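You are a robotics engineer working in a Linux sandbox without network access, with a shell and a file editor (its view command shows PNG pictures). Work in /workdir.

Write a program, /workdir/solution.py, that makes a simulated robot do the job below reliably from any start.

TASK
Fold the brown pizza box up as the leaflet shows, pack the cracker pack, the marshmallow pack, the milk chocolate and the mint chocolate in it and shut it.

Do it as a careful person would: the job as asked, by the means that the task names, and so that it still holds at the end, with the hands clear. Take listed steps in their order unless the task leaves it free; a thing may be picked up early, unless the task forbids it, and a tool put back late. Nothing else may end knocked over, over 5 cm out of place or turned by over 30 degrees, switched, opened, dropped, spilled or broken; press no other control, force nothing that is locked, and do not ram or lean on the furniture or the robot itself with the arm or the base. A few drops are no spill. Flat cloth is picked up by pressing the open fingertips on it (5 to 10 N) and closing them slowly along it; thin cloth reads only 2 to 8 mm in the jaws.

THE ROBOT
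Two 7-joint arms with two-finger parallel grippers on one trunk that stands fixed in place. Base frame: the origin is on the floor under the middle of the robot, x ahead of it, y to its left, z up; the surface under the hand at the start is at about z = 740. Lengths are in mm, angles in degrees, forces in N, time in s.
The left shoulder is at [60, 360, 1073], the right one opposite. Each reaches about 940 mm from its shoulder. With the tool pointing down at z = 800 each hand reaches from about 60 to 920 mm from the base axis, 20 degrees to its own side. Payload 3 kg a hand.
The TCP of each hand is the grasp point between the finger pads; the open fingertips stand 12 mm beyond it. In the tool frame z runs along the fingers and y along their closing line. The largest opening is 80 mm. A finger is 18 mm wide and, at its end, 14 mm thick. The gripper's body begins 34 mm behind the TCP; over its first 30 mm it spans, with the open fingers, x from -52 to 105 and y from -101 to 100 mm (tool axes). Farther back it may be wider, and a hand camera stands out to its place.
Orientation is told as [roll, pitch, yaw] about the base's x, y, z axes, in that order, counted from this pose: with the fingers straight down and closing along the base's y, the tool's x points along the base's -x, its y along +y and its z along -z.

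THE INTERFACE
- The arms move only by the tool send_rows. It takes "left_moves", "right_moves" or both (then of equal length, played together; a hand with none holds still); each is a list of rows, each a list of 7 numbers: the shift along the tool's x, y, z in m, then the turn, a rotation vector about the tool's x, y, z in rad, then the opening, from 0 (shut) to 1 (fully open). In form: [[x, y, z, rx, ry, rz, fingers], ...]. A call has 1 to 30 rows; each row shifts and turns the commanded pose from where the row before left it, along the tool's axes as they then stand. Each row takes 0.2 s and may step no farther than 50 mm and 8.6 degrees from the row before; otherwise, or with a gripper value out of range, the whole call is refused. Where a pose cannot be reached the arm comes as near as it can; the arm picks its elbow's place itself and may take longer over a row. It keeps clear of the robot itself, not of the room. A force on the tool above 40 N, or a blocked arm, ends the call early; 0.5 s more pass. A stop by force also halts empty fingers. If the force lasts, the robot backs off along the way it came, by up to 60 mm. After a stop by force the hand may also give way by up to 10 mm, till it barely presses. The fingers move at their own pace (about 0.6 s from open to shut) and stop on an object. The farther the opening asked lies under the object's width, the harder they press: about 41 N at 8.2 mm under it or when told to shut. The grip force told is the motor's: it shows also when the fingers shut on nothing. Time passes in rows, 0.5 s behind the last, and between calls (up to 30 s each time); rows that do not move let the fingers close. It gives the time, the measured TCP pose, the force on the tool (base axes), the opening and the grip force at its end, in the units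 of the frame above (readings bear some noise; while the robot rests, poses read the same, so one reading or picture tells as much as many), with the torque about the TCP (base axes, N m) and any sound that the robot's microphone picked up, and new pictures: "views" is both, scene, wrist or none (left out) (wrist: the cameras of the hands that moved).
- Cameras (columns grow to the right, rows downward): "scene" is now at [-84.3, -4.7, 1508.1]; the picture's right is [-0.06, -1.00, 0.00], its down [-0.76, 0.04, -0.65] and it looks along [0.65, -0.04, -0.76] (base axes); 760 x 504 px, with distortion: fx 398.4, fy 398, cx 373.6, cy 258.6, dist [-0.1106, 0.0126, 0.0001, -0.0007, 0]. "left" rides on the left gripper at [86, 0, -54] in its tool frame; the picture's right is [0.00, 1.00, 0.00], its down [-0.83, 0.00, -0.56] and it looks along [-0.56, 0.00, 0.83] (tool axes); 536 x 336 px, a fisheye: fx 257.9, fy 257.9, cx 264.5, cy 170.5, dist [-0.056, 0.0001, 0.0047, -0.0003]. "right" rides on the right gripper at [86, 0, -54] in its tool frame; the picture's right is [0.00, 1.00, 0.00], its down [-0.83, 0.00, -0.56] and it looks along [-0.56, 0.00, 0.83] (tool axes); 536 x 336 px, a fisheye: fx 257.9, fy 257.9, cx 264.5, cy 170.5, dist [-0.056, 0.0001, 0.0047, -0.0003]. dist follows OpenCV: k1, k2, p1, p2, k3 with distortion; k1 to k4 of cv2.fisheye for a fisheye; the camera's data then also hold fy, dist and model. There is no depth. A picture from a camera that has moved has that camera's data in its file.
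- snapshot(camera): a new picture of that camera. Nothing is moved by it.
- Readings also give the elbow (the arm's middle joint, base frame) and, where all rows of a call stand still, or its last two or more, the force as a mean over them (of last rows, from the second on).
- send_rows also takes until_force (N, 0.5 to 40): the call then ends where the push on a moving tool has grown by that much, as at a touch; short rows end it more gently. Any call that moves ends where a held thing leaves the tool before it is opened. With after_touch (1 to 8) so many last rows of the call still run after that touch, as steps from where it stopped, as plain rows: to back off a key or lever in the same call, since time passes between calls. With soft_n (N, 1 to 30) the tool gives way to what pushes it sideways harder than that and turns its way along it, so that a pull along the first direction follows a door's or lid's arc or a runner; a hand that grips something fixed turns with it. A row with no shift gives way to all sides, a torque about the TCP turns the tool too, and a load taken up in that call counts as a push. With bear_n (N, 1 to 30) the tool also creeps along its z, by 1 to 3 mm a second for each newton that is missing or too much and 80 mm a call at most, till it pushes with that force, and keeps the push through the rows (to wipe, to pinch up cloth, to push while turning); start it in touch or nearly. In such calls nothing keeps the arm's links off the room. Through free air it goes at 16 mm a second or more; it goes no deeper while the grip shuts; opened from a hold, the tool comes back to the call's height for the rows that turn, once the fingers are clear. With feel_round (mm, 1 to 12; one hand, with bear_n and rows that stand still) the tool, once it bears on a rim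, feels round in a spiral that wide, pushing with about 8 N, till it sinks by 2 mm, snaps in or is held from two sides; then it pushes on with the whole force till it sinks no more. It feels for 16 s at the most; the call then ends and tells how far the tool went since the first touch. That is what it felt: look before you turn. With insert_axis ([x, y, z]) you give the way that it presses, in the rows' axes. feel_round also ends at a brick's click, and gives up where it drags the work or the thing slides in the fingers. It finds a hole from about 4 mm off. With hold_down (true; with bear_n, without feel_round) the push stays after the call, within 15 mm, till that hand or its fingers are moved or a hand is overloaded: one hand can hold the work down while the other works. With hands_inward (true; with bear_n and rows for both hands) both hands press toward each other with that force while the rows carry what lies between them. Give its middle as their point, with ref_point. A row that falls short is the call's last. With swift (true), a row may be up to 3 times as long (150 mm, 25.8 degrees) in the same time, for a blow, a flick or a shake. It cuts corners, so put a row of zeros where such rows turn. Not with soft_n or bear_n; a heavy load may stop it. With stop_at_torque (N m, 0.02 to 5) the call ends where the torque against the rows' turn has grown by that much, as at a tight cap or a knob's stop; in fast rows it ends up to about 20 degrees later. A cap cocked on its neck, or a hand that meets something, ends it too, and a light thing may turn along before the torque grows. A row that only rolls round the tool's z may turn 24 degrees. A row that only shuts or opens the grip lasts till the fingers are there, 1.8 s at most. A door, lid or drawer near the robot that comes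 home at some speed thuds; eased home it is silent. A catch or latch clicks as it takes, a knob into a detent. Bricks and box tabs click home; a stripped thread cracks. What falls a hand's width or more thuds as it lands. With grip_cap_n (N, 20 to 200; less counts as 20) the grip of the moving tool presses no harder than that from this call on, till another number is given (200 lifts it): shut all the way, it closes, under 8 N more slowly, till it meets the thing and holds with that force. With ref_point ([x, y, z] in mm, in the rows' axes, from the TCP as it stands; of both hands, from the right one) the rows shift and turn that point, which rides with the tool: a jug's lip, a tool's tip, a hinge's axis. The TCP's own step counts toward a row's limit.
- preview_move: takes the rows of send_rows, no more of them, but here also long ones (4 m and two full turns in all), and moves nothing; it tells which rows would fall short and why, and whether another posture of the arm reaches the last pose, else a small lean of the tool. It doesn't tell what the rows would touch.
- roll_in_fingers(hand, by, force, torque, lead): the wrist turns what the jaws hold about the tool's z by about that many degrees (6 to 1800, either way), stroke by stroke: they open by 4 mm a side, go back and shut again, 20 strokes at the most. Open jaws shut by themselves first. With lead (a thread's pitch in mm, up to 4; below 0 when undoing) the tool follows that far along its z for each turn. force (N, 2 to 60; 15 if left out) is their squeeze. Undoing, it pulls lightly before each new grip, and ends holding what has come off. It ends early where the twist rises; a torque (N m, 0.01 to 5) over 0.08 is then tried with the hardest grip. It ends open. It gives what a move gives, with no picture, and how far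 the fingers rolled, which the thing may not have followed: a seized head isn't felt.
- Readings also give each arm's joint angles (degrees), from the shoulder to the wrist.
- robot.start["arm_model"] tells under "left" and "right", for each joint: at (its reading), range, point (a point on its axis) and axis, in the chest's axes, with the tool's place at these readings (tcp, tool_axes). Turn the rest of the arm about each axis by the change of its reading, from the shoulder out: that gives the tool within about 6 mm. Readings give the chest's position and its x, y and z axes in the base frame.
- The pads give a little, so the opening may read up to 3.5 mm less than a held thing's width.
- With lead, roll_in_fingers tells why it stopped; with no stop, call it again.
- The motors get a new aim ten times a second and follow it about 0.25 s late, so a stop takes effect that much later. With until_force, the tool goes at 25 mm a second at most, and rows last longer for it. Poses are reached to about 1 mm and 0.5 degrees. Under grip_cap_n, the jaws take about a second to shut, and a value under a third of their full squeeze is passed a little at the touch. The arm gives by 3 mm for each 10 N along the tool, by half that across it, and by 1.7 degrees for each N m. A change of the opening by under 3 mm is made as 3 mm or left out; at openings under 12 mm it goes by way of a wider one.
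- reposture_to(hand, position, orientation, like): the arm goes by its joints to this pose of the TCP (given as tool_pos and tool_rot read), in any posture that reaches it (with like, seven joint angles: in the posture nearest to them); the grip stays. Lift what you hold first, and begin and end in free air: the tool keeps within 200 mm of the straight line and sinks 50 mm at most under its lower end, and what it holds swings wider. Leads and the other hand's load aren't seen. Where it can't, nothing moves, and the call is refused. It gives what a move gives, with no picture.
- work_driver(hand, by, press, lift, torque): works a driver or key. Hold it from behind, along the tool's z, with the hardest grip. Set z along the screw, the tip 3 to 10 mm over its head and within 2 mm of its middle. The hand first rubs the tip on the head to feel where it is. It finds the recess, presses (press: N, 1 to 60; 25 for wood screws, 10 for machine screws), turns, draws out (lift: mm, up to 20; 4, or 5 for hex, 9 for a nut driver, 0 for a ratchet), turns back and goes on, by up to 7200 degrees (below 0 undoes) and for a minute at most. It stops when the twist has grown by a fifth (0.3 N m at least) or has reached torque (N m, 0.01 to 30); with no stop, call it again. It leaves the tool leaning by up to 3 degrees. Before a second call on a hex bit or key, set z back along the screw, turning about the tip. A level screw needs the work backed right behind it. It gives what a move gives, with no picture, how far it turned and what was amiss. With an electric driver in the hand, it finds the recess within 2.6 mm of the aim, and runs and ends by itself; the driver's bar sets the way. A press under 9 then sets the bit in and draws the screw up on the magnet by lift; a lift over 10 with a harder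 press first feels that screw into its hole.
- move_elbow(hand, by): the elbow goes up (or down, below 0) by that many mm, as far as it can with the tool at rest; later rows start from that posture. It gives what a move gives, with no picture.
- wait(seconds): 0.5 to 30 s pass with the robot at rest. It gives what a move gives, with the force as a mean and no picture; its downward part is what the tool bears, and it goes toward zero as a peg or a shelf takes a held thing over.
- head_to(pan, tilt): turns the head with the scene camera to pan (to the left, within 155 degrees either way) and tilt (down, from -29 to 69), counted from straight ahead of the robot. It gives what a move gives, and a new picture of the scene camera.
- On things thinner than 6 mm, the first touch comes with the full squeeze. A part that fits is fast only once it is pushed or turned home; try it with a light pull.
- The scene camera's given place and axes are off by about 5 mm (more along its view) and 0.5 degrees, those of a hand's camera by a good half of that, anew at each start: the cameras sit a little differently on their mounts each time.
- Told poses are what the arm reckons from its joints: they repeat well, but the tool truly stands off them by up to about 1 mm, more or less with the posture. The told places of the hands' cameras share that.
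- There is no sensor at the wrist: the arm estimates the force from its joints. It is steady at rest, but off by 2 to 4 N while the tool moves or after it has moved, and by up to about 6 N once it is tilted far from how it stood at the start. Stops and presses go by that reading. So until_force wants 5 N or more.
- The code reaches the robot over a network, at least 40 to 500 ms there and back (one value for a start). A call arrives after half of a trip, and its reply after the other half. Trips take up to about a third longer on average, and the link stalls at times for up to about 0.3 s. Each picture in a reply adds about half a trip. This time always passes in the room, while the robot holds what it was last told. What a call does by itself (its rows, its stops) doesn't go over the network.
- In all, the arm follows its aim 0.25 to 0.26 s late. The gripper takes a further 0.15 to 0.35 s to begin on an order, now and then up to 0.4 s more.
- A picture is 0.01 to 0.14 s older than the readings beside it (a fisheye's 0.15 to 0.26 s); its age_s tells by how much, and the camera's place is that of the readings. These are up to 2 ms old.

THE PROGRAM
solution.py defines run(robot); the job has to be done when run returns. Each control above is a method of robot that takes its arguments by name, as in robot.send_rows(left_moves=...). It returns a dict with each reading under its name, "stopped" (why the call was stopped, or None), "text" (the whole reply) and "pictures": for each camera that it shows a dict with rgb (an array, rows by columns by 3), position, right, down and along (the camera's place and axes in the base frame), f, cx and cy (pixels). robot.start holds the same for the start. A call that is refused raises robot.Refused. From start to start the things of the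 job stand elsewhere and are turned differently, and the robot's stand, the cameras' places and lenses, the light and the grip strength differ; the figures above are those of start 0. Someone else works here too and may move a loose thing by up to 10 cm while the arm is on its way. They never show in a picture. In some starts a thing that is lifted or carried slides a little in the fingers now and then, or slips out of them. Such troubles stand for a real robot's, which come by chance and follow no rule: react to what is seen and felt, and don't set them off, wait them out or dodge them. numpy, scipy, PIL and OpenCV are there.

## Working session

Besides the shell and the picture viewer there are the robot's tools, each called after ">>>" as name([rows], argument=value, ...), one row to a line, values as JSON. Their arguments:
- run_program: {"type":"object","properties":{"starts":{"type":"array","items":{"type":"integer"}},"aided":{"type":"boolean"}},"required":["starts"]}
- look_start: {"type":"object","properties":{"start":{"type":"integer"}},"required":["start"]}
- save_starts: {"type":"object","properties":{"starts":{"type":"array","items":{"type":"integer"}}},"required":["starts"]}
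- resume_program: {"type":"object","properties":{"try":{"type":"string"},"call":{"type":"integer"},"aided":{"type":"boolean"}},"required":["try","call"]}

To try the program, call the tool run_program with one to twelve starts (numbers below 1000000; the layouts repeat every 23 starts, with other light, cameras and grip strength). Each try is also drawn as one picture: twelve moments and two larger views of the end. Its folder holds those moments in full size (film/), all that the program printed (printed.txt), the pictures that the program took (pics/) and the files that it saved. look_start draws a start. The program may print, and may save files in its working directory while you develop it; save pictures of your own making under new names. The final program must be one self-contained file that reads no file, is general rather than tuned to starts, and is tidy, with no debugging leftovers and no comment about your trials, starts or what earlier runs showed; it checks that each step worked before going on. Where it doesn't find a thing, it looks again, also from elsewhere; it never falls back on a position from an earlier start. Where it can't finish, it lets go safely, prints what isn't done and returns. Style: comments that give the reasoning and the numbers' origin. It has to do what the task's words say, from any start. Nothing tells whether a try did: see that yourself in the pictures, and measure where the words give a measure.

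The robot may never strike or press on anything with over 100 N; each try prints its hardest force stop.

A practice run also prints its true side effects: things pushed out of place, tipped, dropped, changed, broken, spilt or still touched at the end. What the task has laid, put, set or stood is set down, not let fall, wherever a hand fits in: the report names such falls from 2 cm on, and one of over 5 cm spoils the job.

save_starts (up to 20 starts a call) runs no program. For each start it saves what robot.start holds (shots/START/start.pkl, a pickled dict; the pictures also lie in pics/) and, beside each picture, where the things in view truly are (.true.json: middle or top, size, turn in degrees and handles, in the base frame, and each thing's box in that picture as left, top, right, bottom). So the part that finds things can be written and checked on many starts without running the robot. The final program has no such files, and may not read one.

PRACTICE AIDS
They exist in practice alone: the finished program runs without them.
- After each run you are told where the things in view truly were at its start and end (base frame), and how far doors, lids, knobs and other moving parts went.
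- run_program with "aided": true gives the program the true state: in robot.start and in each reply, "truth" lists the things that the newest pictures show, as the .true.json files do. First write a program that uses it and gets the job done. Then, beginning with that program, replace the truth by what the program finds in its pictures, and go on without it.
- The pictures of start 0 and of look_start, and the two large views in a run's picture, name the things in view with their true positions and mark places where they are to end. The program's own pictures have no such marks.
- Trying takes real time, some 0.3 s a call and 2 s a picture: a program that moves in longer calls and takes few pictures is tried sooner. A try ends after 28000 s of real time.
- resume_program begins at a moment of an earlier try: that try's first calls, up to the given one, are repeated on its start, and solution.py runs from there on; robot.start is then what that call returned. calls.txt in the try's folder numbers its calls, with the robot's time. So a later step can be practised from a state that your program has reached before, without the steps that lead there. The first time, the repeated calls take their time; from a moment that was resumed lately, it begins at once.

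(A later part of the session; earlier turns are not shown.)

```bash
cd /workdir && cat dev/p0.py dev/p2.py
```

```text
"""Folds a flat pizza box blank, packs four packs into it and shuts it.

Lengths are in mm, angles in degrees, forces in N.  The "box frame" has its origin on the table under
the middle of the box's floor, x to the box's right, y toward the lid and z up.
"""
import contextlib
import functools
import itertools
import math
import re
from collections import namedtuple

import cv2
import numpy as np
from scipy.optimize import least_squares
from scipy.spatial import ConvexHull
from scipy.spatial.transform import Rotation

X, Y, Z = np.eye(3)
HANDS = ('left', 'right')
SIDE = {'left': -1, 'right': 1}     # sign of the box's x on which each hand works
TABLE_Z = 740
Pose = namedtuple('Pose', 'p R opening')        # of a hand: its TCP, its axes and its jaws


class Trouble(Exception):
    """A step did not come out as it should."""


def vec(*values):
    return np.array(values, float)


def unit(v):
    return v / np.linalg.norm(v, axis=-1, keepdims=True)


def sin(deg):
    return np.sin(np.radians(deg))


def cos(deg):
    return np.cos(np.radians(deg))


def turn(axis, deg):
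    return Rotation.from_rotvec(axis * math.radians(deg)).as_matrix()


def wrap(deg, period=360):
    return (deg + period / 2) % period - period / 2


class Frame:
    """An upright frame on the table: its origin and the direction of its x axis."""

    def __init__(self, x, y, z, yaw):
        self.origin, self.yaw, self.axes = vec(x, y, z), yaw, turn(Z, yaw)

    def out(self, points):
        return self.origin + np.asarray(points, float) @ self.axes.T

    def into(self, points):
        return (np.asarray(points, float) - self.origin) @ self.axes

    def pose(self, pose):
        return Pose(self.out(pose.p), self.axes @ pose.R, pose.opening)

    def carry(self, other, goal):
        """Where the other frame gets to if it rides along while this one goes to the goal."""
        return Frame(*goal.out(self.into(other.origin)), other.yaw + goal.yaw - self.yaw)

    def moved(self, dx, dy, dyaw):
        return Frame(*self.out((dx, dy, 0)), self.yaw + dyaw)

    def toward(self, other, share):
        return Frame(*self.origin + share * (other.origin - self.origin), self.yaw + share * wrap(other.yaw - self.yaw))



# ---------------------------------------------------------------------------------------------------
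# The arms
# ---------------------------------------------------------------------------------------------------
TIP = 12                            # the fingertips stand this far beyond the TCP
FINGER_X, FINGER_Y = 9, 14          # half a finger's width, and its thickness at the tip
DOWN = np.diag([-1.0, 1.0, -1.0])   # the tool's axes at the orientation [0, 0, 0]
SHOULDER = {hand: vec(60, -360 * k, 1073) for hand, k in SIDE.items()}
# From the arm model: upper arm and forearm span 719 mm, the wrist's middle lies 210 mm behind the TCP and
# 88 mm beside the tool's axis, and joint 7 turns from -209 to 119.
STRETCH = 705


class Slip(Trouble):
    """What the jaws held has left them."""


def hand_at(tip, along, camera, opening=0):
    """The pose with the middle of the fingertips at tip, the fingers along a direction and the camera to a side."""
    z = unit(along)
    x = unit(camera - z * (z @ camera))
    return Pose(np.asarray(tip, float) - TIP * z, np.array([x, np.cross(z, x), z]).T, opening)


def corner_at(point, outward, lean=0, camera=1):
    """Shut fingers whose lower edge is at the point, ready to push against outward.  The hand leans outward by
    lean; its camera is on the outer side (1) or the inner one (-1)."""
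    across = outward * cos(lean) - Z * sin(lean)
    return hand_at(point + FINGER_X * across, -Z * cos(lean) - outward * sin(lean), camera * across)


def raised(pose, up):
    return pose._replace(p=pose.p + up * Z)


def drawn_back(pose, distance):
    return pose._replace(p=pose.p - distance * pose.R[:, 2])


def reach_of(hand, pose):
    """How far the arm has to span for the pose (p may be many points), and about where its joint 7 then stands."""
    x, y, z = np.moveaxis((SHOULDER[hand] - pose.p) @ pose.R, -1, 0)
    twist = wrap(45 - SIDE[hand] * np.degrees(np.arctan2(y, x)), 360) - 45
    beyond, radius = twist - np.clip(twist, -203, 113), np.hypot(x, y)
    return np.sqrt((z + 210) ** 2 + radius ** 2 + 88 ** 2 - 2 * 88 * radius * cos(beyond)), twist


class Arms:
    """Moves the hands through poses in the base frame.  Keeps the commanded poses, from which rows count."""

    def __init__(self, robot):
        self.robot, self.reply, self.clicks = robot, robot.start, 0
        self.carrying = None            # the hand that holds a pack
        self.aim = {hand: self.measured(hand) for hand in HANDS}

    def measured(self, hand):
        R = Rotation.from_euler('xyz', self.reply[hand + '_tool_rot'], degrees=True).as_matrix() @ DOWN
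        return Pose(vec(*self.reply[hand + '_tool_pos']), R, self.opening(hand))

    def opening(self, hand):
        return self.reply[hand + '_opening']

    def force(self, hand):
        return vec(*self.reply[hand + '_contact_force'])

    def note(self, reply):
        self.reply = reply
        self.clicks += reply['text'].count('click')

    def wait(self, seconds):
        self.note(self.robot.wait(seconds=seconds))

    def take_measured(self, hand):
        """After a stop, rows count from where the arm stands, less what it gives under its load (by the data sheet)."""
        p, R, _ = self.measured(hand)
        load = self.force(hand) @ R * (np.linalg.norm(self.force(hand)) > 5)
        self.aim[hand] = Pose(p - R @ (load * (0.15, 0.15, 0.3)), R, self.aim[hand].opening)

    def reposture(self, hand, pose, elbow_out=True):
        """Goes to a pose in free air, in a set posture: rows alone let the posture drift.  With the elbows out
        and low, both hands can work close together.  Says whether the robot could do it."""
        span, twist = reach_of(hand, pose)
        x, y, _ = pose.p - SHOULDER[hand]
        bearing, elbow = SIDE[hand] * math.degrees(math.atan2(y, x)), min(250 - span / 4, 150)
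        like = ([bearing - 80, 35, 88, elbow, -42, 55, twist + 30] if elbow_out else
                [bearing, span / 4 - 112, 0, elbow, 0, 50, twist])
        rpy = Rotation.from_matrix(pose.R @ DOWN).as_euler('xyz', degrees=True)
        try:
            self.note(self.robot.reposture_to(hand=hand, position=pose.p.tolist(), orientation=rpy.tolist(),
                                              like=[float(angle) for angle in like]))
        except self.robot.Refused:
            return False
        self.take_measured(hand)
        return not self.reply['stopped']

    def track(self, paths, step=40, rows=1):
        """Cuts straight moves through the poses into rows of at most step mm and 8 degrees, alike for both hands."""
        tracks, last = {hand: [] for hand in paths}, self.aim
        for poses in zip(*paths.values()):
            goals = dict(zip(paths, poses))
            shifts = {h: goal.p - last[h].p for h, goal in goals.items()}
            turns = {h: Rotation.from_matrix(last[h].R.T @ goal.R) for h, goal in goals.items()}
            n = math.ceil(max(rows, *(np.linalg.norm(s) / step for s in shifts.values()),
                              *(math.degrees(t.magnitude()) / 8 for t in turns.values())) - 1e-6)
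            for h, goal in goals.items():
                tracks[h] += [Pose(last[h].p + shifts[h] * k / n,
                                   last[h].R @ Rotation.from_rotvec(turns[h].as_rotvec() * k / n).as_matrix(),
                                   goal.opening) for k in range(1, n + 1)]
            last = goals
        return tracks

    def send(self, tracks, **options):
        """One call.  Gives the number of the row in which it was stopped, or 0."""
        for hand, track in tracks.items():
            options[hand + '_moves'] = [
                [*(a.R.T @ (b.p - a.p) / 1000).tolist(), *Rotation.from_matrix(a.R.T @ b.R).as_rotvec().tolist(),
                 float(np.clip(b.opening / 80, 0, 1))] for a, b in zip([self.aim[hand]] + track, track)]
        self.note(self.robot.send_rows(**options))
        self.aim.update({hand: track[-1] for hand, track in tracks.items()})
        stopped = self.reply['stopped']
        for hand in HANDS:
            if stopped or hand + ' hand out of reach' in self.reply['text']:
                self.take_measured(hand)
        # No pack is under 30 mm wide.  Card that snaps over between the jaws is told as a loss too, but is none.
        if self.carrying and ('held thing' in (stopped or '') or self.opening(self.carrying) < 10):
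            self.carrying = None
            raise Slip('the pack slipped out')
        row = re.search(r'row (\d+)', stopped or '')
        return int(row[1]) if row else int(bool(stopped))

    def move(self, paths, step=40, rows=1, **options):
        """Moves the hands through their lists of poses.  A brief peak of force stops the robot and makes both
        hands give way; they then rejoin their paths a little before that row.  A third stop is a real obstacle."""
        tracks, stops = self.track(paths, step, rows), 0
        goals = {hand: track[-1] for hand, track in tracks.items()}
        while any(tracks.values()):
            before = dict(self.aim)
            row = self.send({hand: track[:30] for hand, track in tracks.items()}, **options)
            if row:
                stops += 0.5 if 'held thing' in self.reply['stopped'] else 1
                if stops >= 3:
                    raise Trouble(self.reply['stopped'])
                length = len(max(tracks.values(), key=len))
                tracks = {h: ([before[h]] + tracks.get(h, [before[h]] * length))[max(row - 3, 0):] for h in HANDS}
                rejoin = self.track({hand: track[:1] for hand, track in tracks.items()}, step=6)
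                tracks = {hand: rejoin[hand] + track[1:] for hand, track in tracks.items()}
            else:
                rest = {hand: track[30:] for hand, track in tracks.items()}
                tracks = self.track(rest, 45)
        if any(np.linalg.norm(self.aim[hand].p - goal.p) > 1 for hand, goal in goals.items()):
            self.send({hand: track[:30] for hand, track in self.track({h: [g] for h, g in goals.items()}, step).items()})
            if any(np.linalg.norm(self.aim[hand].p - goal.p) > 8 for hand, goal in goals.items()):
                raise Trouble('a pose is out of reach')

    def lower(self, hand, pose, force):
        """Goes to the pose unless it meets this force on the way.  Says whether it got there."""
        return not self.send(self.track({hand: [pose]}, step=5), until_force=force)
```

```bash
cd /workdir && cat dev/p3.py
```

```text
# ---------------------------------------------------------------------------------------------------
# Room on the table.  The table's frame has its origin at the near corner, x toward the back and y to the left.
# ---------------------------------------------------------------------------------------------------
DEPTH = 530                         # the leaflet stands at the back of the table, 575 mm from the front edge
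MARGIN = 4                          # between a finger and what lies beside it; a pack is placed to about 2 mm
Grasp = namedtuple('Grasp', 'hand pose width plain twist')  # the pose is told in the pack's frame; twist is joint 7


def on_table(table, points):
    """How far the points lie inside the table's edges."""
    return table.into(points)[..., :2].min(-1)


def block(frame, half_width, front, back, height):
    return frame.moved(0, (front + back) / 2, 0), (2 * half_width, back - front, height)


def standing_box(frame):
    """What stands up of the box once its walls, wings and flap are folded."""
    return [block(frame, 82, -87, 87, 51), block(frame, 78, 87, FLAP_Y + 30, 42)]


def walls_around(frame):
    """The same for a pack that lies in the box or on its lid.  The walls are made thick toward the outside, so that
    none passes between the points by which a hand is tested."""
    sides = [block(frame.moved(k * 96, 0, 0), 20, -87, FLAP_Y, 51) for k in (-1, 1)]
    return sides + [block(frame, 82, y, y + depth, 51) for y, depth in ((-116, 40), (78, 20), (FLAP_Y, 40))]


def top_at(point, blocks):
    """The height of the topmost block under the point, or the table's."""
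    return max([TABLE_Z] + [frame.origin[2] + size[2] for frame, size in blocks
                            if (abs(frame.into(point))[:2] < vec(*size[:2]) / 2).all()])


def clearance(points, blocks):
    """The distance of each point from the nearest block: (the frame under its middle, its size)."""
    gaps = [np.linalg.norm((abs(frame.into(points)) - vec(*size) / (2, 2, 1)).clip(0), axis=-1) for frame, size in blocks]
    return np.min(gaps + [np.full(points.shape[:-1], 100.0)], 0)


def footprint(name):
    length, width, _ = PACKS[name]
    return np.array([(x * length / 2, y * width / 2, 0) for x in np.linspace(-1, 1, 5) for y in (-1, 0, 1)])


def hand_points(pose):
    """Points on the fingers, which flare to 28 mm, and on the underside of the gripper's body and its camera."""
    fingers = [(x, k * (pose.opening / 2 + y), z) for x in (-FINGER_X, 0, FINGER_X) for k in (-1, 1)
               for y, z in ((0, TIP), (7, TIP), (FINGER_Y, TIP), (21, 2), (28, -8))]
    body = [(x, y, z) for x in (-31, 31) for y in range(-100, 101, 25) for z in (-34, -70)]
    return pose.p + np.array(fingers + body + [(-52, 0, -34), (-52, 0, -70), (105, 0, -40)]) @ pose.R.T


@functools.cache
def ways_to_grasp(name):
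    """(cost, pose in the pack's frame, width between the jaws), the cheapest first.  A plain grasp, from straight above
    across the middle, costs nothing.  The others lean, take the pack by an end or askew, and so reach 140 mm farther."""
    ways = []
    for quarter, lean, end, skew, tilt in itertools.product(
            range(4), (0, 15, 30, 45, -15, -25), (0, 0.7, 1, -0.7, -1), (0, 12, -12, 25, -25), (0, 10, -10)):
        length, width = PACKS[name][:2][::-1 if quarter % 2 else 1]
        between = width / cos(skew) + 2 * FINGER_X * abs(sin(skew))
        if between > 75 or end * lean < 0:
            continue
        place = Frame(0, 0, 0, 90 * quarter).moved(-end * (length / 2 - 1 - width / 2 * abs(sin(skew))), 0, skew)
        R = turn(X, tilt) @ turn(Y, -lean) @ np.diag([1.0, -1.0, -1.0])
        # Upright fingertips end a third of the way up the pack; leaning ones keep 4 mm off the table.
        tip = max(PACKS[name][2] / 3, 4 + FINGER_X * abs(sin(lean)) + (between / 2 + 20) * abs(sin(tilt)))
        cost = abs(lean) / 12 + 3 * abs(end) + abs(skew) / 6 + abs(tilt) / 2.5 + max(0, between - 60) / 2.5
        ways.append((cost, place.pose(Pose((tip + TIP * cos(lean)) * Z, R, min(80, between + 18))), width))
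    return sorted(ways, key=lambda way: way[0])


def best_grasp(name, pack, blocks, margin=MARGIN):
    """The cheapest grasp that an arm reaches and that keeps the hand off the blocks, with its cost."""
    best = math.inf, None
    for cost, local, width in ways_to_grasp(name):
        if cost > best[0]:
            break
        pose = pack.pose(local)
        for hand in HANDS:
            span, twist = reach_of(hand, pose)
            # The left hand is the one that packs, and its joint 7 stands at -45 to 45 over the box.
            total = (cost + 0.8 * max(0, span - STRETCH + 5) + (hand == 'right')
                     + abs(twist) / 500 + max(0, abs(twist + 45) - 158) / 3)
            if span < 716 and total < best[0] and clearance(hand_points(pose), blocks).min() > margin:
                best = total, Grasp(hand, local, width, cost == 0 and hand == 'left' and span < STRETCH + 3, twist)
    return best


def free_spot(name, pack, grasp, table, keep_off, others, later):
    """Where to lay the pack: off the blocks keep_off, with room for the hand among the others, and where the left hand
    can take it plainly among the blocks that stand later."""
    shifts = grid(Frame(0, 0, 0, 0), np.arange(300, 850, 8), np.arange(-250, 700, 8)).reshape(-1, 1, 3)
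    shifts = shifts[(on_table(table, shifts) > 30)[:, 0] & (table.into(shifts)[:, 0, 0] < DEPTH - 50)]
    plain = ways_to_grasp(name)[0][1]
    best = math.inf, None
    for angle in (0, 30, -30, 60, -60, 90, -90):
        frame = Frame(0, 0, TABLE_Z, pack.yaw + angle)
        outline, held = frame.out(footprint(name)) + shifts, frame.pose(grasp.pose)
        room = np.minimum(clearance(outline, keep_off + others), on_table(table, outline)).min(1)
        hand = np.minimum(clearance(hand_points(held) + shifts, others).min(1),
                          clearance(hand_points(frame.pose(plain)) + shifts, later).min(1))
        span, twist = reach_of(grasp.hand, held._replace(p=held.p + shifts[:, 0]))
        distance = np.linalg.norm((shifts[:, 0] - SHOULDER['left'])[:, :2], axis=1)
        cost = ((14 - room).clip(0) + (8 - hand).clip(0) - room.clip(0, 35) / 15
                + (span - STRETCH).clip(0) + (420 - span).clip(0)
                + (abs(twist + 45) - 150).clip(0) + (abs(twist - grasp.twist) - 150).clip(0)
                + (distance - 765).clip(0) / 4 + np.linalg.norm((shifts[:, 0] - pack.origin)[:, :2], axis=1) / 120 + abs(angle) / 90)
        if cost.min() < best[0]:
            best = cost.min(), Frame(*shifts[cost.argmin(), 0, :2], TABLE_Z, frame.yaw)
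    return best


def place_box(table, poses, supported, overhanging=(), near=None):
    """The box frame at which the arms reach these (hand, pose), the supported points (x, y, margin) lie on the
    table and the overhanging ones beyond it.  Best is square to the robot, a little to the right of its middle."""
    shifts = grid(Frame(0, 0, 0, 0), np.arange(420, 620, 3), np.arange(-280, 140, 3)).reshape(-1, 3)
    best = math.inf, None
    for yaw in np.arange(-125, -84, 5) if near is None else near.yaw + np.arange(-25, 26, 5):
        frame = Frame(0, 0, TABLE_Z, yaw)
        cost = np.linalg.norm(shifts - (480, -115, 0), axis=1) / 50 + abs(yaw + 90) / 4
        if near is not None:
            cost += np.linalg.norm((shifts - near.origin)[:, :2], axis=1) / 25 + abs(yaw - near.yaw) / 4
        for hand, pose in poses:
            pose = frame.pose(pose)
            pose = pose._replace(p=pose.p + shifts)
            # An arm follows less closely when nearly stretched.  Nearer than 360 mm to its own shoulder,
            # it swings its wrist inward, toward the other one.
            span = reach_of(hand, pose)[0]
            cost += (span - STRETCH + 10).clip(0) + (span - STRETCH + 30).clip(0) / 10
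            cost += (table.into(pose.p)[:, 0] - DEPTH + 30).clip(0)
            cost += (360 - np.linalg.norm((pose.p - SHOULDER[hand])[:, :2], axis=1)).clip(0)
        for sign, points in ((1, supported), (-1, overhanging)):
            for x, y, margin in points:
                cost += (margin - sign * on_table(table, frame.out((x, y, 0)) + shifts)).clip(0)
        if cost.min() < best[0]:
            best = cost.min(), Frame(*shifts[cost.argmin(), :2], TABLE_Z, yaw)
    return best[1]


def apart(a, b, lever=200):
    """How far two frames are apart, with their turn counted at this distance."""
    return np.linalg.norm(a.origin - b.origin) + lever * abs(math.radians(wrap(a.yaw - b.yaw)))


def between_frames(a, b, step):
    return [a.toward(b, share) for share in np.linspace(0, 1, int(apart(a, b) / step) + 2)]


# ---------------------------------------------------------------------------------------------------
# Poses at the box, in the box frame
# ---------------------------------------------------------------------------------------------------
SET = 0.57                          # a crease springs back to this share of the angle to which it was bent
SIDE_Y, WING_Y = 25, 227            # where the fingers push: the flat blank balances at the first


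def lookout(hand):
    """High over the hand's own side; its camera then sees the whole box."""
    return hand_at((SIDE[hand] * 130, 40, 220), -Z, SIDE[hand] * X, 80)


def edge_grip(hand, frame, y, tilt):
    """Shut fingers on the table against the side edge of the blank, leaning by tilt toward their shoulder."""
    outward, point = SIDE[hand] * X, vec(SIDE[hand] * (FLOOR_X + WALL), y, 0)
    pose = corner_at(point, outward, -3)
    Q = turn(unit(np.cross(Z, frame.into(SHOULDER[hand]) - point)), tilt)
    pose = Pose(point + Q @ (pose.p - point), Q @ pose.R, 0)
    return raised(pose, -(pose.p + pose.R @ vec(0, 0, TIP))[2] + abs(pose.R[2, :2]) @ (FINGER_X, FINGER_Y))


def edge_grips(frame):
    """The grip on both edges that is nearest to the point of balance and in reach, and its y."""
    for y, tilt in ((SIDE_Y, 0), (SIDE_Y, 6), (-40, 6), (-100, 6), (-100, 12), (-100, 17)):
        grips = {hand: edge_grip(hand, frame, y, 0) for hand in HANDS}
        for hand in HANDS:
            if reach_of(hand, frame.pose(grips[hand]))[0] > STRETCH - 8:
                grips[hand] = edge_grip(hand, frame, y, tilt)
        if all(reach_of(hand, frame.pose(grip))[0] < STRETCH - 8 for hand, grip in grips.items()):
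            break
    return grips, y


class Rims:
    """The two sides, the two wings or the flap, and the poses of the fingers that fold them.  The creases lie hinge
    away from the point middle.  Each is bent to peak degrees for hold seconds, and should then stay at enough."""

    def __init__(self, names, middle, hinge, width, peak, hold, enough):
        self.names, self.middle, self.hinge, self.width = names, middle, hinge, width
        self.peak, self.hold, self.enough = peak, hold, enough
        self.pair, self.edge, self.foot = len(names) == 2, hinge + width, (hinge + HALF, 3, 0)
        self.outward = {hand: PANELS[name][3] for hand, name in names.items()}
        self.level = dict.fromkeys(names, 0)

    def finger(self, hand, x, z, lean=-6):
        way = self.outward[hand]
        return corner_at(self.middle + x * way + (z + self.level[hand]) * Z, way, lean, 1 if self.pair else -1)

    def behind(self, angle):
        """x, z and lean for a finger behind a rim at this angle.  Up to the upright its side pushes the rim's edge,
        11.5 mm above its tip; beyond that its corner pushes the rim's face."""
        along = self.width - (angle >= 90) * np.interp(angle, (90, 140), (11.5, 7.5))
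        x, z = self.hinge + along * cos(angle) + HALF * sin(angle), HALF + along * sin(angle) - HALF * cos(angle)
        if angle < 90:
            return x, max(z - 11.5, 1), 0
        return x, z, min(0.4 * (angle - 90), 20) if self.pair else -3


def on_lid(back, lid, along, inside=0.0):
    """The point so far along the lid from its crease and so far off its inner side, at these two crease angles."""
    slope = back + lid
    return vec(0, FLOOR_Y + BACK * cos(back) + along * cos(slope) - inside * sin(slope),
               HALF + BACK * sin(back) + along * sin(slope) + inside * cos(slope))


def on_flap(back, lid, flap, along, inside=0.0):
    slope = back + lid + flap
    return on_lid(back, lid, LID) + along * vec(0, cos(slope), sin(slope)) + inside * vec(0, -sin(slope), cos(slope))


def rear_finger_at(point, lean=0):
    """The wide open right hand with the tip of its rear pad at the point; the front finger is lower by lean."""
    return hand_at(point - 40 * vec(0, cos(lean), sin(lean)), vec(0, sin(lean), -cos(lean)), X, 80)


def backstop(x, y, z):
    """The left hand's shut fingers behind the back wall, leaning out of the right hand's way."""
    return corner_at(vec(x, y + FINGER_X, z), vec(-sin(40), cos(40), 0), 35)


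def front_clamp(x=0, z=10, lean=0, opening=30):
    """The left hand astride the finished front wall."""
    return hand_at((x, -80.5, z), -Z * cos(lean) + X * sin(lean), -X, opening)


def plan_places(table):
    """Where the box is to lie for its walls, for its flap, and for packing and shutting."""
    squeezes = [(h, corner_at(vec(SIDE[h] * x, y, 0), SIDE[h] * X, -6)) for h in HANDS for x, y in ((131, SIDE_Y), (119, WING_Y))]
    ears = [(h, hand_at((SIDE[h] * x, y, 31), -Z, SIDE[h] * X)) for h in HANDS for x, y in ((79, -123), (125, -75))]
    # The front wall is lifted from beyond the table's edge, while its crease lies on the table.
    walls = place_box(table, squeezes + ears, [(0, -FLOOR_Y, 20), (-131, SIDE_Y, 10), (131, SIDE_Y, 10)],
                      [(x, TIP_Y + 7, 14) for x in (-FINGER_Y, 0, FINGER_Y)])
    flap = [('right', corner_at(vec(0, FLAP_Y + RIM + 5, 0), Y, -6, -1)), ('left', front_clamp())]
    shut = [('right', hand_at((0, FLAP_Y + 13, 16), -Z, X)), ('right', rear_finger_at(vec(0, -20, 50))),
            ('left', backstop(-25, 100, 32))]
    corners = [(-FLOOR_X, -87, 10), (FLOOR_X, -87, -25)]        # the left one gets pressed down
    flap_place = place_box(table, flap, [(0, -50, 5), (0, FLAP_Y + RIM, 30)], near=walls)
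    return walls, flap_place, place_box(table, shut, corners, near=flap_place)
```

```bash
cd /workdir && cat dev/p1.py dev/p1b.py
```

```text
# ---------------------------------------------------------------------------------------------------
# The blank.  All figures were measured on rectified pictures of it.  The card is 3 mm thick and folds
# about its middle plane.
# ---------------------------------------------------------------------------------------------------
HALF = 1.5
FLOOR_X, FLOOR_Y, WALL = 79, 84, 47.5
TIP_Y = -184                        # free edge of the inner wall, between its two tabs
BACK, LID, LID_X, RIM = 49, 159, 74.5, 40     # back wall, lid length and half width, wings' and flap's width
LID_Y, FLAP_Y = FLOOR_Y + BACK, FLOOR_Y + BACK + LID


def both_sides(half):
    return half + [(-x, y) for x, y in half[::-1]]


def make_panels():
    """name: (kind of fold, parent, point on the crease, direction away from the parent, convex outline)"""
    panels = {
        'floor': (None, None, (0, 0), Y, both_sides([(79, -84), (79, 84)])),
        'front': ('front', 'floor', (0, -84), -Y, both_sides([(79.5, -131.5), (79.5, -84)])),
        'top': ('top', 'front', (0, -131.5), -Y, both_sides([(77, -138.5), (77, -131.5)])),
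        'inner': ('inner', 'top', (0, -138.5), -Y, both_sides([(75, TIP_Y), (75, -138.5)])),
        'back': ('back', 'floor', (0, 84), Y, both_sides([(79.5, 84), (79.5, LID_Y)])),
        'lid': ('lid', 'back', (0, LID_Y), Y, both_sides([(LID_X, LID_Y), (LID_X, FLAP_Y)])),
        'flap': ('flap', 'lid', (0, FLAP_Y), Y, both_sides([(69, FLAP_Y), (58, FLAP_Y + RIM)]))}
    wing = [(7, 0), (9, 10), (17, 20), (30, 31), (51, 40), (137, 40), (152, 0)]
    for hand, k in SIDE.items():
        def mirrored(outline):
            return [(k * x, y) for x, y in outline]
        side = hand + ' side'
        panels[side] = (side, 'floor', (k * 79, 0), k * X, mirrored([(79, -81), (126.5, -81), (126.5, 81), (79, 81)]))
        for end, e, y in ((' front ear', -1, -81), (' back ear', 1, 81)):
            panels[hand + end] = (hand + end, side, (0, y), e * Y, mirrored(
                [(82, y), (125, y), (125, e * 119 - 1), (116, e * 138.5 - 1), (82, e * 138.5 - 1)]))
        panels[hand + ' tab'] = (None, 'inner', (0, 0), Y, mirrored([(26, -187), (60, -187), (60, TIP_Y), (26, TIP_Y)]))
        panels[hand + ' wing'] = (hand + ' wing', 'lid', (k * LID_X, 0), k * X,
                                  mirrored([(LID_X + r, LID_Y + d) for d, r in wing]))
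    return panels


PANELS = make_panels()
# Creases show as dark lines while both their panels lie flat: (the outer panel, from, to).
CREASES = [('front', (-72, -84), (72, -84)), ('back', (-72, 84), (72, 84)), ('lid', (-68, LID_Y), (68, LID_Y)),
           ('flap', (-62, FLAP_Y), (62, FLAP_Y))]
CREASES += [(hand + part, (k * x, y0), (k * x, y1)) for hand, k in SIDE.items()
            for part, x, y0, y1 in ((' side', FLOOR_X, -72, 76), (' wing', LID_X, 150, 278))]


def fold_up(folds):
    """Where each panel's flat coordinates lie in the box frame, as (R, t), for these crease angles."""
    places = {}
    for name, (_, parent, point, away, _) in PANELS.items():
        R, t = places.get(parent, (np.eye(3), HALF * Z))
        Q, point = turn(np.cross(away, Z), folds.get(name, 0)), vec(*point, 0)
        places[name] = R @ Q, t + R @ (point - Q @ point)
    return places


def spaced(a, b, step=6):
    """Points along the line from a to b, clear of its ends, and its direction."""
    a, b = np.array(a, float), np.array(b, float)
    n = int(np.linalg.norm(b - a) / step)
    return [(a + (b - a) * (i + 1) / (n + 1), unit(b - a)) for i in range(n)]


def make_marks():
    """Sample points on both faces' edges of every panel, and on the creases."""
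    marks = []
    for index, panel in enumerate(PANELS.values()):
        outline = panel[4]
        for a, b in zip(outline, outline[1:] + outline[:1]):
            marks += [(index, p, d, False) for z in (-HALF, HALF) for p, d in spaced((*a, z), (*b, z))]
    for name, a, b in CREASES:
        marks += [(list(PANELS).index(name), p, d, True) for p, d in spaced((*a, HALF), (*b, HALF))]
    return [np.array(column) for column in zip(*marks)]


MARK_PANEL, MARK_POINT, MARK_ALONG, MARK_CREASE = make_marks()


def mark_places(places, which=slice(None), shift=0.0):
    R, t = (np.array(part)[MARK_PANEL[which]] for part in zip(*places.values()))
    return np.einsum('nij,nj->ni', R, MARK_POINT[which] + shift * MARK_ALONG[which]) + t


def shadow(eye, points, z=0.0):
    """Where the rays from the eye through the points meet the level z."""
    return eye + (points - eye) * ((z - eye[2]) / (points[..., 2:] - eye[2]))


def faces_seen(eye, places, spots):
    """What the eye (box frame) sees before these spots on the table: how far that face of the card looks up
    (its normal's z), and the height at which it is met, which is negative for the bare table."""
    upward, top = np.zeros(spots.shape[:-1]), np.full(spots.shape[:-1], -9.0)
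    for (R, t), panel in zip(places.values(), PANELS.values()):
        corners = np.array([(x, y, z) for x, y in panel[4] for z in (-HALF, HALF)]) @ R.T + t
        hull = ConvexHull(shadow(eye, corners)[:, :2]).equations
        hit = np.nonzero((spots[..., :2] @ hull[:, :2].T < -hull[:, 2]).all(-1))
        facing = (eye - t) @ R[:, 2]
        height = eye[2] * (1 - facing / ((eye - spots[hit]) @ R[:, 2] + 1e-9))
        height = height.clip(corners[:, 2].min(), corners[:, 2].max())
        upward[hit] = np.where(height > top[hit], R[2, 2] * np.sign(facing), upward[hit])
        top[hit] = np.maximum(height, top[hit])
    return upward, top


def visible_marks(eye, places):
    """The marks to be seen from the eye.  Card that faces up is bright and steep card is dark, so these are the rim
    of what shows bright, and the creases in it.  Gives their numbers, their shadows and their outward normals there."""
    spots = shadow(eye, mark_places(places))
    normals = np.cross(unit(shadow(eye, mark_places(places, shift=1.0)) - spots + 1e-9 * X), Z)
    upward, top = faces_seen(eye, places, spots + vec(-6, -3.5, -1, 1, 3.5, 6)[:, None, None] * normals)
    bright = upward > cos(60)
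    flip = bright[4]
    normals[flip] *= -1
    inner, outer = np.where(flip, bright[3:5], bright[1:3]), np.where(flip, bright[:3], bright[3:])
    rim = inner.all(0) & ~outer.any(0) & ~MARK_CREASE
    crease = MARK_CREASE & ((upward > cos(5)) & (top < 4)).all(0)
    which = np.flatnonzero(rim | crease)
    return which, spots[which], normals[which]


# ---------------------------------------------------------------------------------------------------
# Pictures
# ---------------------------------------------------------------------------------------------------
class View:
    """A picture with its camera.  mount corrects the told place: a shift (mm) and a turn (degrees)."""

    def __init__(self, name, picture, mount):
        self.name, self.picture = name, picture
        self.told_axes = Rotation.from_matrix(np.array([picture[k] for k in ('right', 'down', 'along')]).T).as_matrix()
        self.remount(mount)
        self.logs = np.log(cv2.GaussianBlur(np.asarray(picture['rgb'], np.float32), (0, 0), 0.7) + 4)
        r, g, b = np.moveaxis(self.logs, 2, 0)
        # Card is lighter and yellower than wood.  Green set against this mix of red and blue stays the
        # same in shade and under glare; its weight makes hue and lightness count about alike.
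        self.card = g + 4 * (g - 0.65 * r - 0.35 * b)
        self.light = (r + g) / 2
        # The hands, the leaflet and glare are far less brown than wood and card: they count as unseen.
        brown = cv2.GaussianBlur(r - b, (0, 0), 1.2)
        self.card[brown < np.percentile(brown, 75) - 0.5] = math.nan

    def remount(self, mount):
        self.eye = np.array(self.picture['position']) + self.told_axes @ mount[:3]
        self.axes = self.told_axes @ Rotation.from_rotvec(np.radians(mount[3:])).as_matrix()

    def project(self, points):
        x, y, z = np.moveaxis((points - self.eye) @ self.axes, -1, 0)
        c, k = self.picture, self.picture['dist']
        if c['model'] == 'fisheye':
            r = np.hypot(x, y) + 1e-9
            t = np.arctan2(r, z)
            s = t * np.polyval([k[3], k[2], k[1], k[0], 1], t * t) / r
            u, v, seen = x * s, y * s, t < 1.02      # the picture's round rim lies at about 1.05 rad
        else:
            a, b = x / np.maximum(z, 1), y / np.maximum(z, 1)
            r2 = a * a + b * b
            s = np.polyval([k[4], k[1], k[0], 1], r2)
            u = a * s + 2 * k[2] * a * b + k[3] * (r2 + 2 * a * a)
            v = b * s + k[2] * (r2 + 2 * b * b) + 2 * k[3] * a * b
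            seen = r2 < 2
        return np.where(seen[..., None], np.stack([c['f'] * u + c['cx'], c['fy'] * v + c['cy']], -1), -9.0)

    def sample(self, image, points):
        """The image's values at a 2-D array of points; NaN outside the picture."""
        uv = self.project(points).astype(np.float32)
        if not uv.size:
            return np.zeros(uv.shape[:2])
        return cv2.remap(image, uv[..., 0], uv[..., 1], cv2.INTER_LINEAR, borderValue=(math.nan,) * 4)


def grid(frame, xs, ys, z=0.0):
    x, y = np.meshgrid(xs, ys)
    return frame.out(np.stack([x, y, np.full(x.shape, float(z))], -1))


def slopes(image, blur, soft):
    """The image's gradient, scaled so that any edge well above soft counts about 1."""
    image = cv2.GaussianBlur(image, (0, 0), blur)
    g = np.nan_to_num(np.stack(np.gradient(image)[::-1], -1))
    return (g / (np.linalg.norm(g, axis=-1, keepdims=True) + soft)).astype(np.float32)


def search_box(views, frame, folds, reach, turns):
    """The frame within reach of the given one at which the box's outline best follows the edges in the views."""
    cell, radius = 3, 130                       # mm per cell; cells to the farthest point of the outline
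    span = np.arange(-radius - reach // cell, radius + reach // cell + 1) * cell
    maps = [slopes(v.sample(v.card, grid(frame, span, span)), 1.2, 0.04) for v in views]
    outlines = [visible_marks(frame.into(v.eye), fold_up(folds)) for v in views]
    best = -1, frame
    for angle in turns:
        score = 0
        for edges, (which, spots, normals) in zip(maps, outlines):
            keep, R = ~MARK_CREASE[which], turn(Z, angle)
            u, v = (np.round(spots[keep] @ R.T / cell).astype(int)[:, :2] + radius).clip(0, 2 * radius).T
            pattern = np.zeros((2 * radius + 1, 2 * radius + 1, 2), np.float32)
            pattern[v, u] = -(normals[keep] @ R.T)[:, :2] / keep.sum()
            score = score + cv2.matchTemplate(edges, pattern, cv2.TM_CCORR) / len(views)
        row, column = np.unravel_index(score.argmax(), score.shape)
        if score.max() > best[0]:
            best = score.max(), frame.moved(span[column + radius], span[row + radius], angle)
    return best[1]


def find_edges(view, frame, folds, reach):
    """Looks across each visible mark, up to reach mm either way, for the card's edge or the crease's line."""
    which, spots, normals = visible_marks(frame.into(view.eye), fold_up(folds))
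    step, arm = 0.5, 5                          # an edge is compared 2.5 mm to either side, a line 4 mm
    offsets = np.arange(-reach - 8 * step, reach + 8.5 * step, step)
    across = spots[:, None] + offsets[None, :, None] * normals[:, None]
    strips = [frame.out(across + side * np.cross(normals, Z)[:, None]) for side in (-2, 0, 2)]
    card, light = (np.mean([view.sample(image, s) for s in strips], 0) for image in (view.card, view.light))
    n = len(offsets)

    def at(profile, shift):
        return profile[:, 8 + shift:n - 8 + shift]

    edge = sum(at(card, -k) - at(card, k) for k in range(1, arm + 1)) / arm
    line = (at(light, -8) + at(light, 8)) / 2 - (at(light, -2) + at(light, 0) + at(light, 2)) / 3
    # Scaled by the least contrast that stands out from the grain of wood and card.
    strength = np.where(MARK_CREASE[which, None], line / 0.025, edge / 0.15)
    inside = np.isfinite(strength).all(1)
    strength = np.nan_to_num(strength)
    peak = strength.argmax(1).clip(1, strength.shape[1] - 2)
    a, b, c = (strength[np.arange(len(peak)), peak + k] for k in (-1, 0, 1))
    found = inside & (b > 1) & (b >= a) & (b >= c)
    offset = offsets[8 + peak] + step * (a - c) / (2 * (a - 2 * b + c) - 1e-9)
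    # The card's cut face is darker than its top, so a lower edge shows 0.5 mm too far in, an upper one too far out.
    offset -= np.where(MARK_CREASE[which], 0, MARK_POINT[which, 2] / 3)
    points = frame.out(spots + offset[:, None] * normals)[found]
    normals = normals[found] @ frame.axes.T
    pixels = np.linalg.norm(view.project(points + normals) - view.project(points), axis=1)
    return dict(which=which[found], rays=(points - view.eye) @ view.axes, normals=normals,
                weight=pixels.clip(0, 1.2), offset=offset[found], expected=which[inside])


def fit_box(views, frame, folds, free=(), mounts=None, reach=7):
    """Fits the box's place, the crease angles named in free and, if given, the cameras' mounts to the views.
    Gives the frame, the folds, and for each panel how many marks were met and how many were in view."""
    folds, names = dict(folds), list(mounts or ())
    mount_error = vec(3, 3, 3, 0.3, 0.3, 0.3)       # of a hand's camera, by the robot's data sheet

    def unpack(p):
        for i, name in enumerate(names):
            mounts[name] = p[3 + len(free) + 6 * i:][:6].copy()
        for view in views:
            if view.name in names:
                view.remount(mounts[view.name])
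        return frame.moved(*p[:3]), {**folds, **dict(zip(free, p[3:]))}

    def misses(p):
        place, angles = unpack(p)
        places, z = fold_up(angles), frame.origin[2]
        return [e['weight'] * np.sum(e['normals'] * (shadow(v.eye, place.out(mark_places(places, e['which'])), z)
                                                     - shadow(v.eye, v.eye + e['rays'] @ v.axes.T, z)), 1)
                for v, e in zip(views, edges)]

    def residuals(p):
        # The weak pull toward the last values keeps what the views do not show from running off.
        return np.concatenate(misses(p) + [0.02 * (p - start)] + [mounts[n] / mount_error for n in names])

    for width in (reach, reach / 2 + 1, 3, 2.5):
        edges = [find_edges(view, frame, folds, width) for view in views]
        start = np.concatenate([np.zeros(3), [folds.get(n, 0) for n in free]] + [mounts[n] for n in names])
        p = least_squares(residuals, start, loss='cauchy', f_scale=width / 5, x_scale='jac', max_nfev=10).x
        met = np.concatenate([e['which'][abs(miss) < 1.2] for e, miss in zip(edges, misses(p))])
        frame, folds = unpack(p)
    counts = [np.bincount(MARK_PANEL[marks], minlength=len(PANELS))
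              for marks in (met, np.concatenate([e['expected'] for e in edges]))]
    return frame, folds, dict(zip(PANELS, zip(*counts)))


def share_met(counts, names=PANELS):
    met, expected = np.sum([counts[name] for name in names], 0)
    return met / max(expected, 8)


def best_fit(views, starts, folds):
    """Of the fits from these frames, the one that meets the largest share of the marks, and that share."""
    fits = [fit_box(views, start, folds) for start in starts]
    return max(((frame, share_met(counts)) for frame, _, counts in fits), key=lambda fit: fit[1])


def measure_fold(views, frame, folds, name, angles):
    """The one of these angles of a crease at which the edges that swing with it are met best, and how well (0 to 1).
    Seen edge on, they lie on the crease itself, where any raised panel has an edge; so such marks do not count."""
    _, parent, point, away, _ = PANELS[name]
    swings = np.linalg.norm(mark_places(fold_up({name: 60})) - mark_places(fold_up({})), axis=1) > 12
    R, t = fold_up(folds)[parent]
    crease = (vec(*point, 0) + np.outer((0, 10), np.cross(away, Z))) @ R.T + t

    def score(angle):
        met, expected, tried = 0, 10, {**folds, name: angle}          # a few marks may be met by chance
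        for view in views:
            edges, eye = find_edges(view, frame, tried, 3), frame.into(view.eye)
            a, b = shadow(eye, crease)
            counts = swings & (abs(np.cross(shadow(eye, mark_places(fold_up(tried))) - a, unit(b - a))[:, 2]) > 8)
            met += counts[edges['which']] @ (1 - (edges['offset'] / 3) ** 2)
            expected += counts[edges['expected']].sum()
        return met / expected

    scores = [score(angle) for angle in angles]
    return angles[np.argmax(scores)], max(scores)


def measure_steep_lid(views, frame, folds):
    """The angles of a back wall and a lid that stand too steeply to show bright: those at which the outlines of lid
    and wings best follow edges of either sign."""
    which = np.isin(np.array(list(PANELS))[MARK_PANEL], ('back', 'lid', 'left wing', 'right wing')) & ~MARK_CREASE
    maps = [slopes(view.light, 1.5, 0.02) for view in views]

    def score(angles):
        places = fold_up({**folds, **angles})
        points, ahead = (frame.out(mark_places(places, which, shift))[None] for shift in (0, 1))
        across = [unit(view.project(ahead) - view.project(points) + 1e-9)[..., ::-1] * (1, -1) for view in views]
        return sum(np.nansum(abs(np.sum(view.sample(edges, points) * normals, -1)))
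                   for view, edges, normals in zip(views, maps, across))

    return max(({'back': back, 'lid': slope - back} for back in range(25, 90, 3) for slope in np.arange(back, back + 70, 1.5)),
               key=score)

def card_colour(view, frame):
    """The card's log colour in this camera, which takes out its colour cast."""
    logs = view.sample(view.logs, grid(frame, np.arange(-70, 71, 5), np.arange(-120, 280, 5), 2 * HALF))
    return np.nanmedian(logs.reshape(-1, 3), axis=0)


# Length, width and height, measured on the pictures.
PACKS = {'cracker pack': (105, 55, 22), 'marshmallow pack': (75, 52, 24),
         'milk chocolate': (70, 30, 16), 'mint chocolate': (70, 30, 16)}


def pack_mask(name, logs):
    """Where log colours, taken against the card's, are the pack's.  Each bound lies halfway between the
    pack's colour and the nearest of wood, card, paper and glare."""
    r, g, b = np.moveaxis(logs, 2, 0)
    red, yellow = r - g, g - b
    if name == 'cracker pack':
        return (red < -0.28) & (yellow < -0.42)
    if name == 'marshmallow pack':
        return (red - yellow > 0.3) & (red > -0.04) & (yellow < -0.12) & (r > np.nanmedian(r) - 0.7)
    if name == 'mint chocolate':
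        return (red < -0.25) & (yellow - red > 0.2)
    # Wood in deep shade has the orange pack's hue, but is dark.
    return (yellow + 0.55 * (r - np.nanmedian(r)) > 0.42) & (red > 0.08) & (yellow > 0.1)


def find_pack(view, card, name, around, reach, cell=1.0):
    """The frame (x along its length) of the pack that lies on the level of around, within reach; else None."""
    length, width, height = PACKS[name]
    span = np.arange(-reach, reach + cell, cell)
    points = grid(around, span, span, height)
    logs = view.sample(view.logs, points) - card
    if not np.isfinite(logs).any():
        return None
    mask = cv2.morphologyEx(pack_mask(name, logs).astype(np.uint8), cv2.MORPH_OPEN, np.ones((2, 2), np.uint8))
    size = int(9 / cell) | 1                    # bridges the lettering
    mask = cv2.morphologyEx(mask, cv2.MORPH_CLOSE, cv2.getStructuringElement(cv2.MORPH_ELLIPSE, (size, size)))
    patches = sorted(cv2.findContours(mask, cv2.RETR_EXTERNAL, cv2.CHAIN_APPROX_NONE)[0], key=cv2.contourArea)[-6:]
    patches = [patch for patch in patches if cv2.contourArea(patch) * cell ** 2 > 0.04 * length * width]
    best = 1, None
    # Glare may cut a pack's patch in two.
    for contour in patches + [np.concatenate(pair) for pair in itertools.combinations(patches, 2)]:
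        if cv2.contourArea(cv2.convexHull(contour)) * cell ** 2 < 0.6 * length * width:
            continue
        rim = points[contour[:, 0, 1], contour[:, 0, 0]] - around.axes @ vec(cell / 2, cell / 2, 0)
        _, _, angle = cv2.minAreaRect(rim[:, :2].astype(np.float32))
        for yaw in (angle, angle + 90):
            frame = Frame(*rim.mean(0)[:2], around.origin[2], yaw)
            local, eye = frame.into(rim)[:, :2], frame.into(view.eye)
            low, high, size = local.min(0), local.max(0), vec(length, width)
            # The sides that face the camera may show in the mask; the far edges are the top's own.
            near = np.where(eye[:2] < low, low, np.where(eye[:2] > high, high, eye[:2])) - eye[:2]
            sides = abs(near) * height / eye[2]
            extra = high - low + cell - size
            misfit = np.max(np.maximum(-extra, extra - sides) / (4 + 2 * cell + 0.05 * size))
            middle = (low + high) / 2 + np.sign(near) * extra.clip(0, sides) / 2
            if misfit < best[0]:
                best = misfit, frame.moved(*middle, 0)
    return best[1]


def find_table(view, frame):
    """The corner of the table near the flat blank, as a frame whose x and y run along its edges."""
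    cell, half, piece = 2, 220, 10
    span = np.arange(-half, half + 1) * cell
    points = grid(frame, span, span)
    blank = np.zeros(points.shape[:2], np.uint8)
    for panel in PANELS.values():
        cv2.fillConvexPoly(blank, np.round(np.array(panel[4]) / cell + half).astype(np.int32), 1)
    # The top differs from floor and wall now in lightness, now only in hue.
    logs = view.sample(view.logs, points) - card_colour(view, frame)
    image = logs @ np.array([(0.5, 3), (0.5, -3), (0, 0)], np.float32)
    # Left out: the blank, the packs with their shadows, and the robot's own stand, which reaches to x = 160.
    packs = np.any([pack_mask(name, logs) for name in PACKS], 0).astype(np.uint8)
    packs = cv2.dilate(cv2.erode(packs, np.ones((4, 4), np.uint8)), np.ones((25, 25), np.uint8))
    image[(cv2.dilate(blank, np.ones((7, 7), np.uint8)) + packs > 0) | (points[..., 0] < 190)] = math.nan

    def steps(angle):
        """The contrast at each step along rays, 20 mm wide, that run in this direction."""
        warp = cv2.getRotationMatrix2D((half, half), angle, 1)
        turned = cv2.warpAffine(image, warp, blank.shape, borderValue=(math.nan,) * 4)[:-1]
        change = np.pad(turned[:, 4:] - turned[:, :-4], ((0, 0), (2, 2), (0, 0)))
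        return np.linalg.norm(change.reshape(-1, piece, 2 * half + 1, 2).mean(1), axis=-1).clip(0, 0.4)

    def corner(angle):
        """The top is smooth, so its edge is the first line, 80 to 340 mm out, that two thirds of the rays on
        it cross.  The wood's grain stays below the bound."""
        rays, offsets = (steps(angle), steps(angle + 90)[::-1]), [40, 40]
        for k in (0, 1, 0, 1):
            on_top = rays[k][:(half + offsets[1 - k]) // piece, half + 40:half + 170]
            count = np.isfinite(on_top).sum(0)
            profile = np.where(count >= 8, np.sort(on_top, 0)[count // 3, np.arange(len(count))], 0)
            first = np.argmax(profile > 0.1)
            if profile[first] <= 0.1:
                return None
            offsets[k] = 40 + first + profile[first:first + 4].argmax()
        return frame.moved(0, 0, angle).moved(offsets[0] * cell, offsets[1] * cell, 180)

    # All long lines in sight, of the top, its frame and the floor's boards, run along the table's edges.
    angle = max(np.arange(0, 90, 1.0), key=lambda a: sum(np.sum(np.nansum(steps(a + b), 0) ** 3) for b in (0, 90)))
    corners = [c for c in map(corner, angle + np.arange(0, 360, 90)) if c]
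    return min(corners, key=lambda c: c.origin[0], default=None)
```

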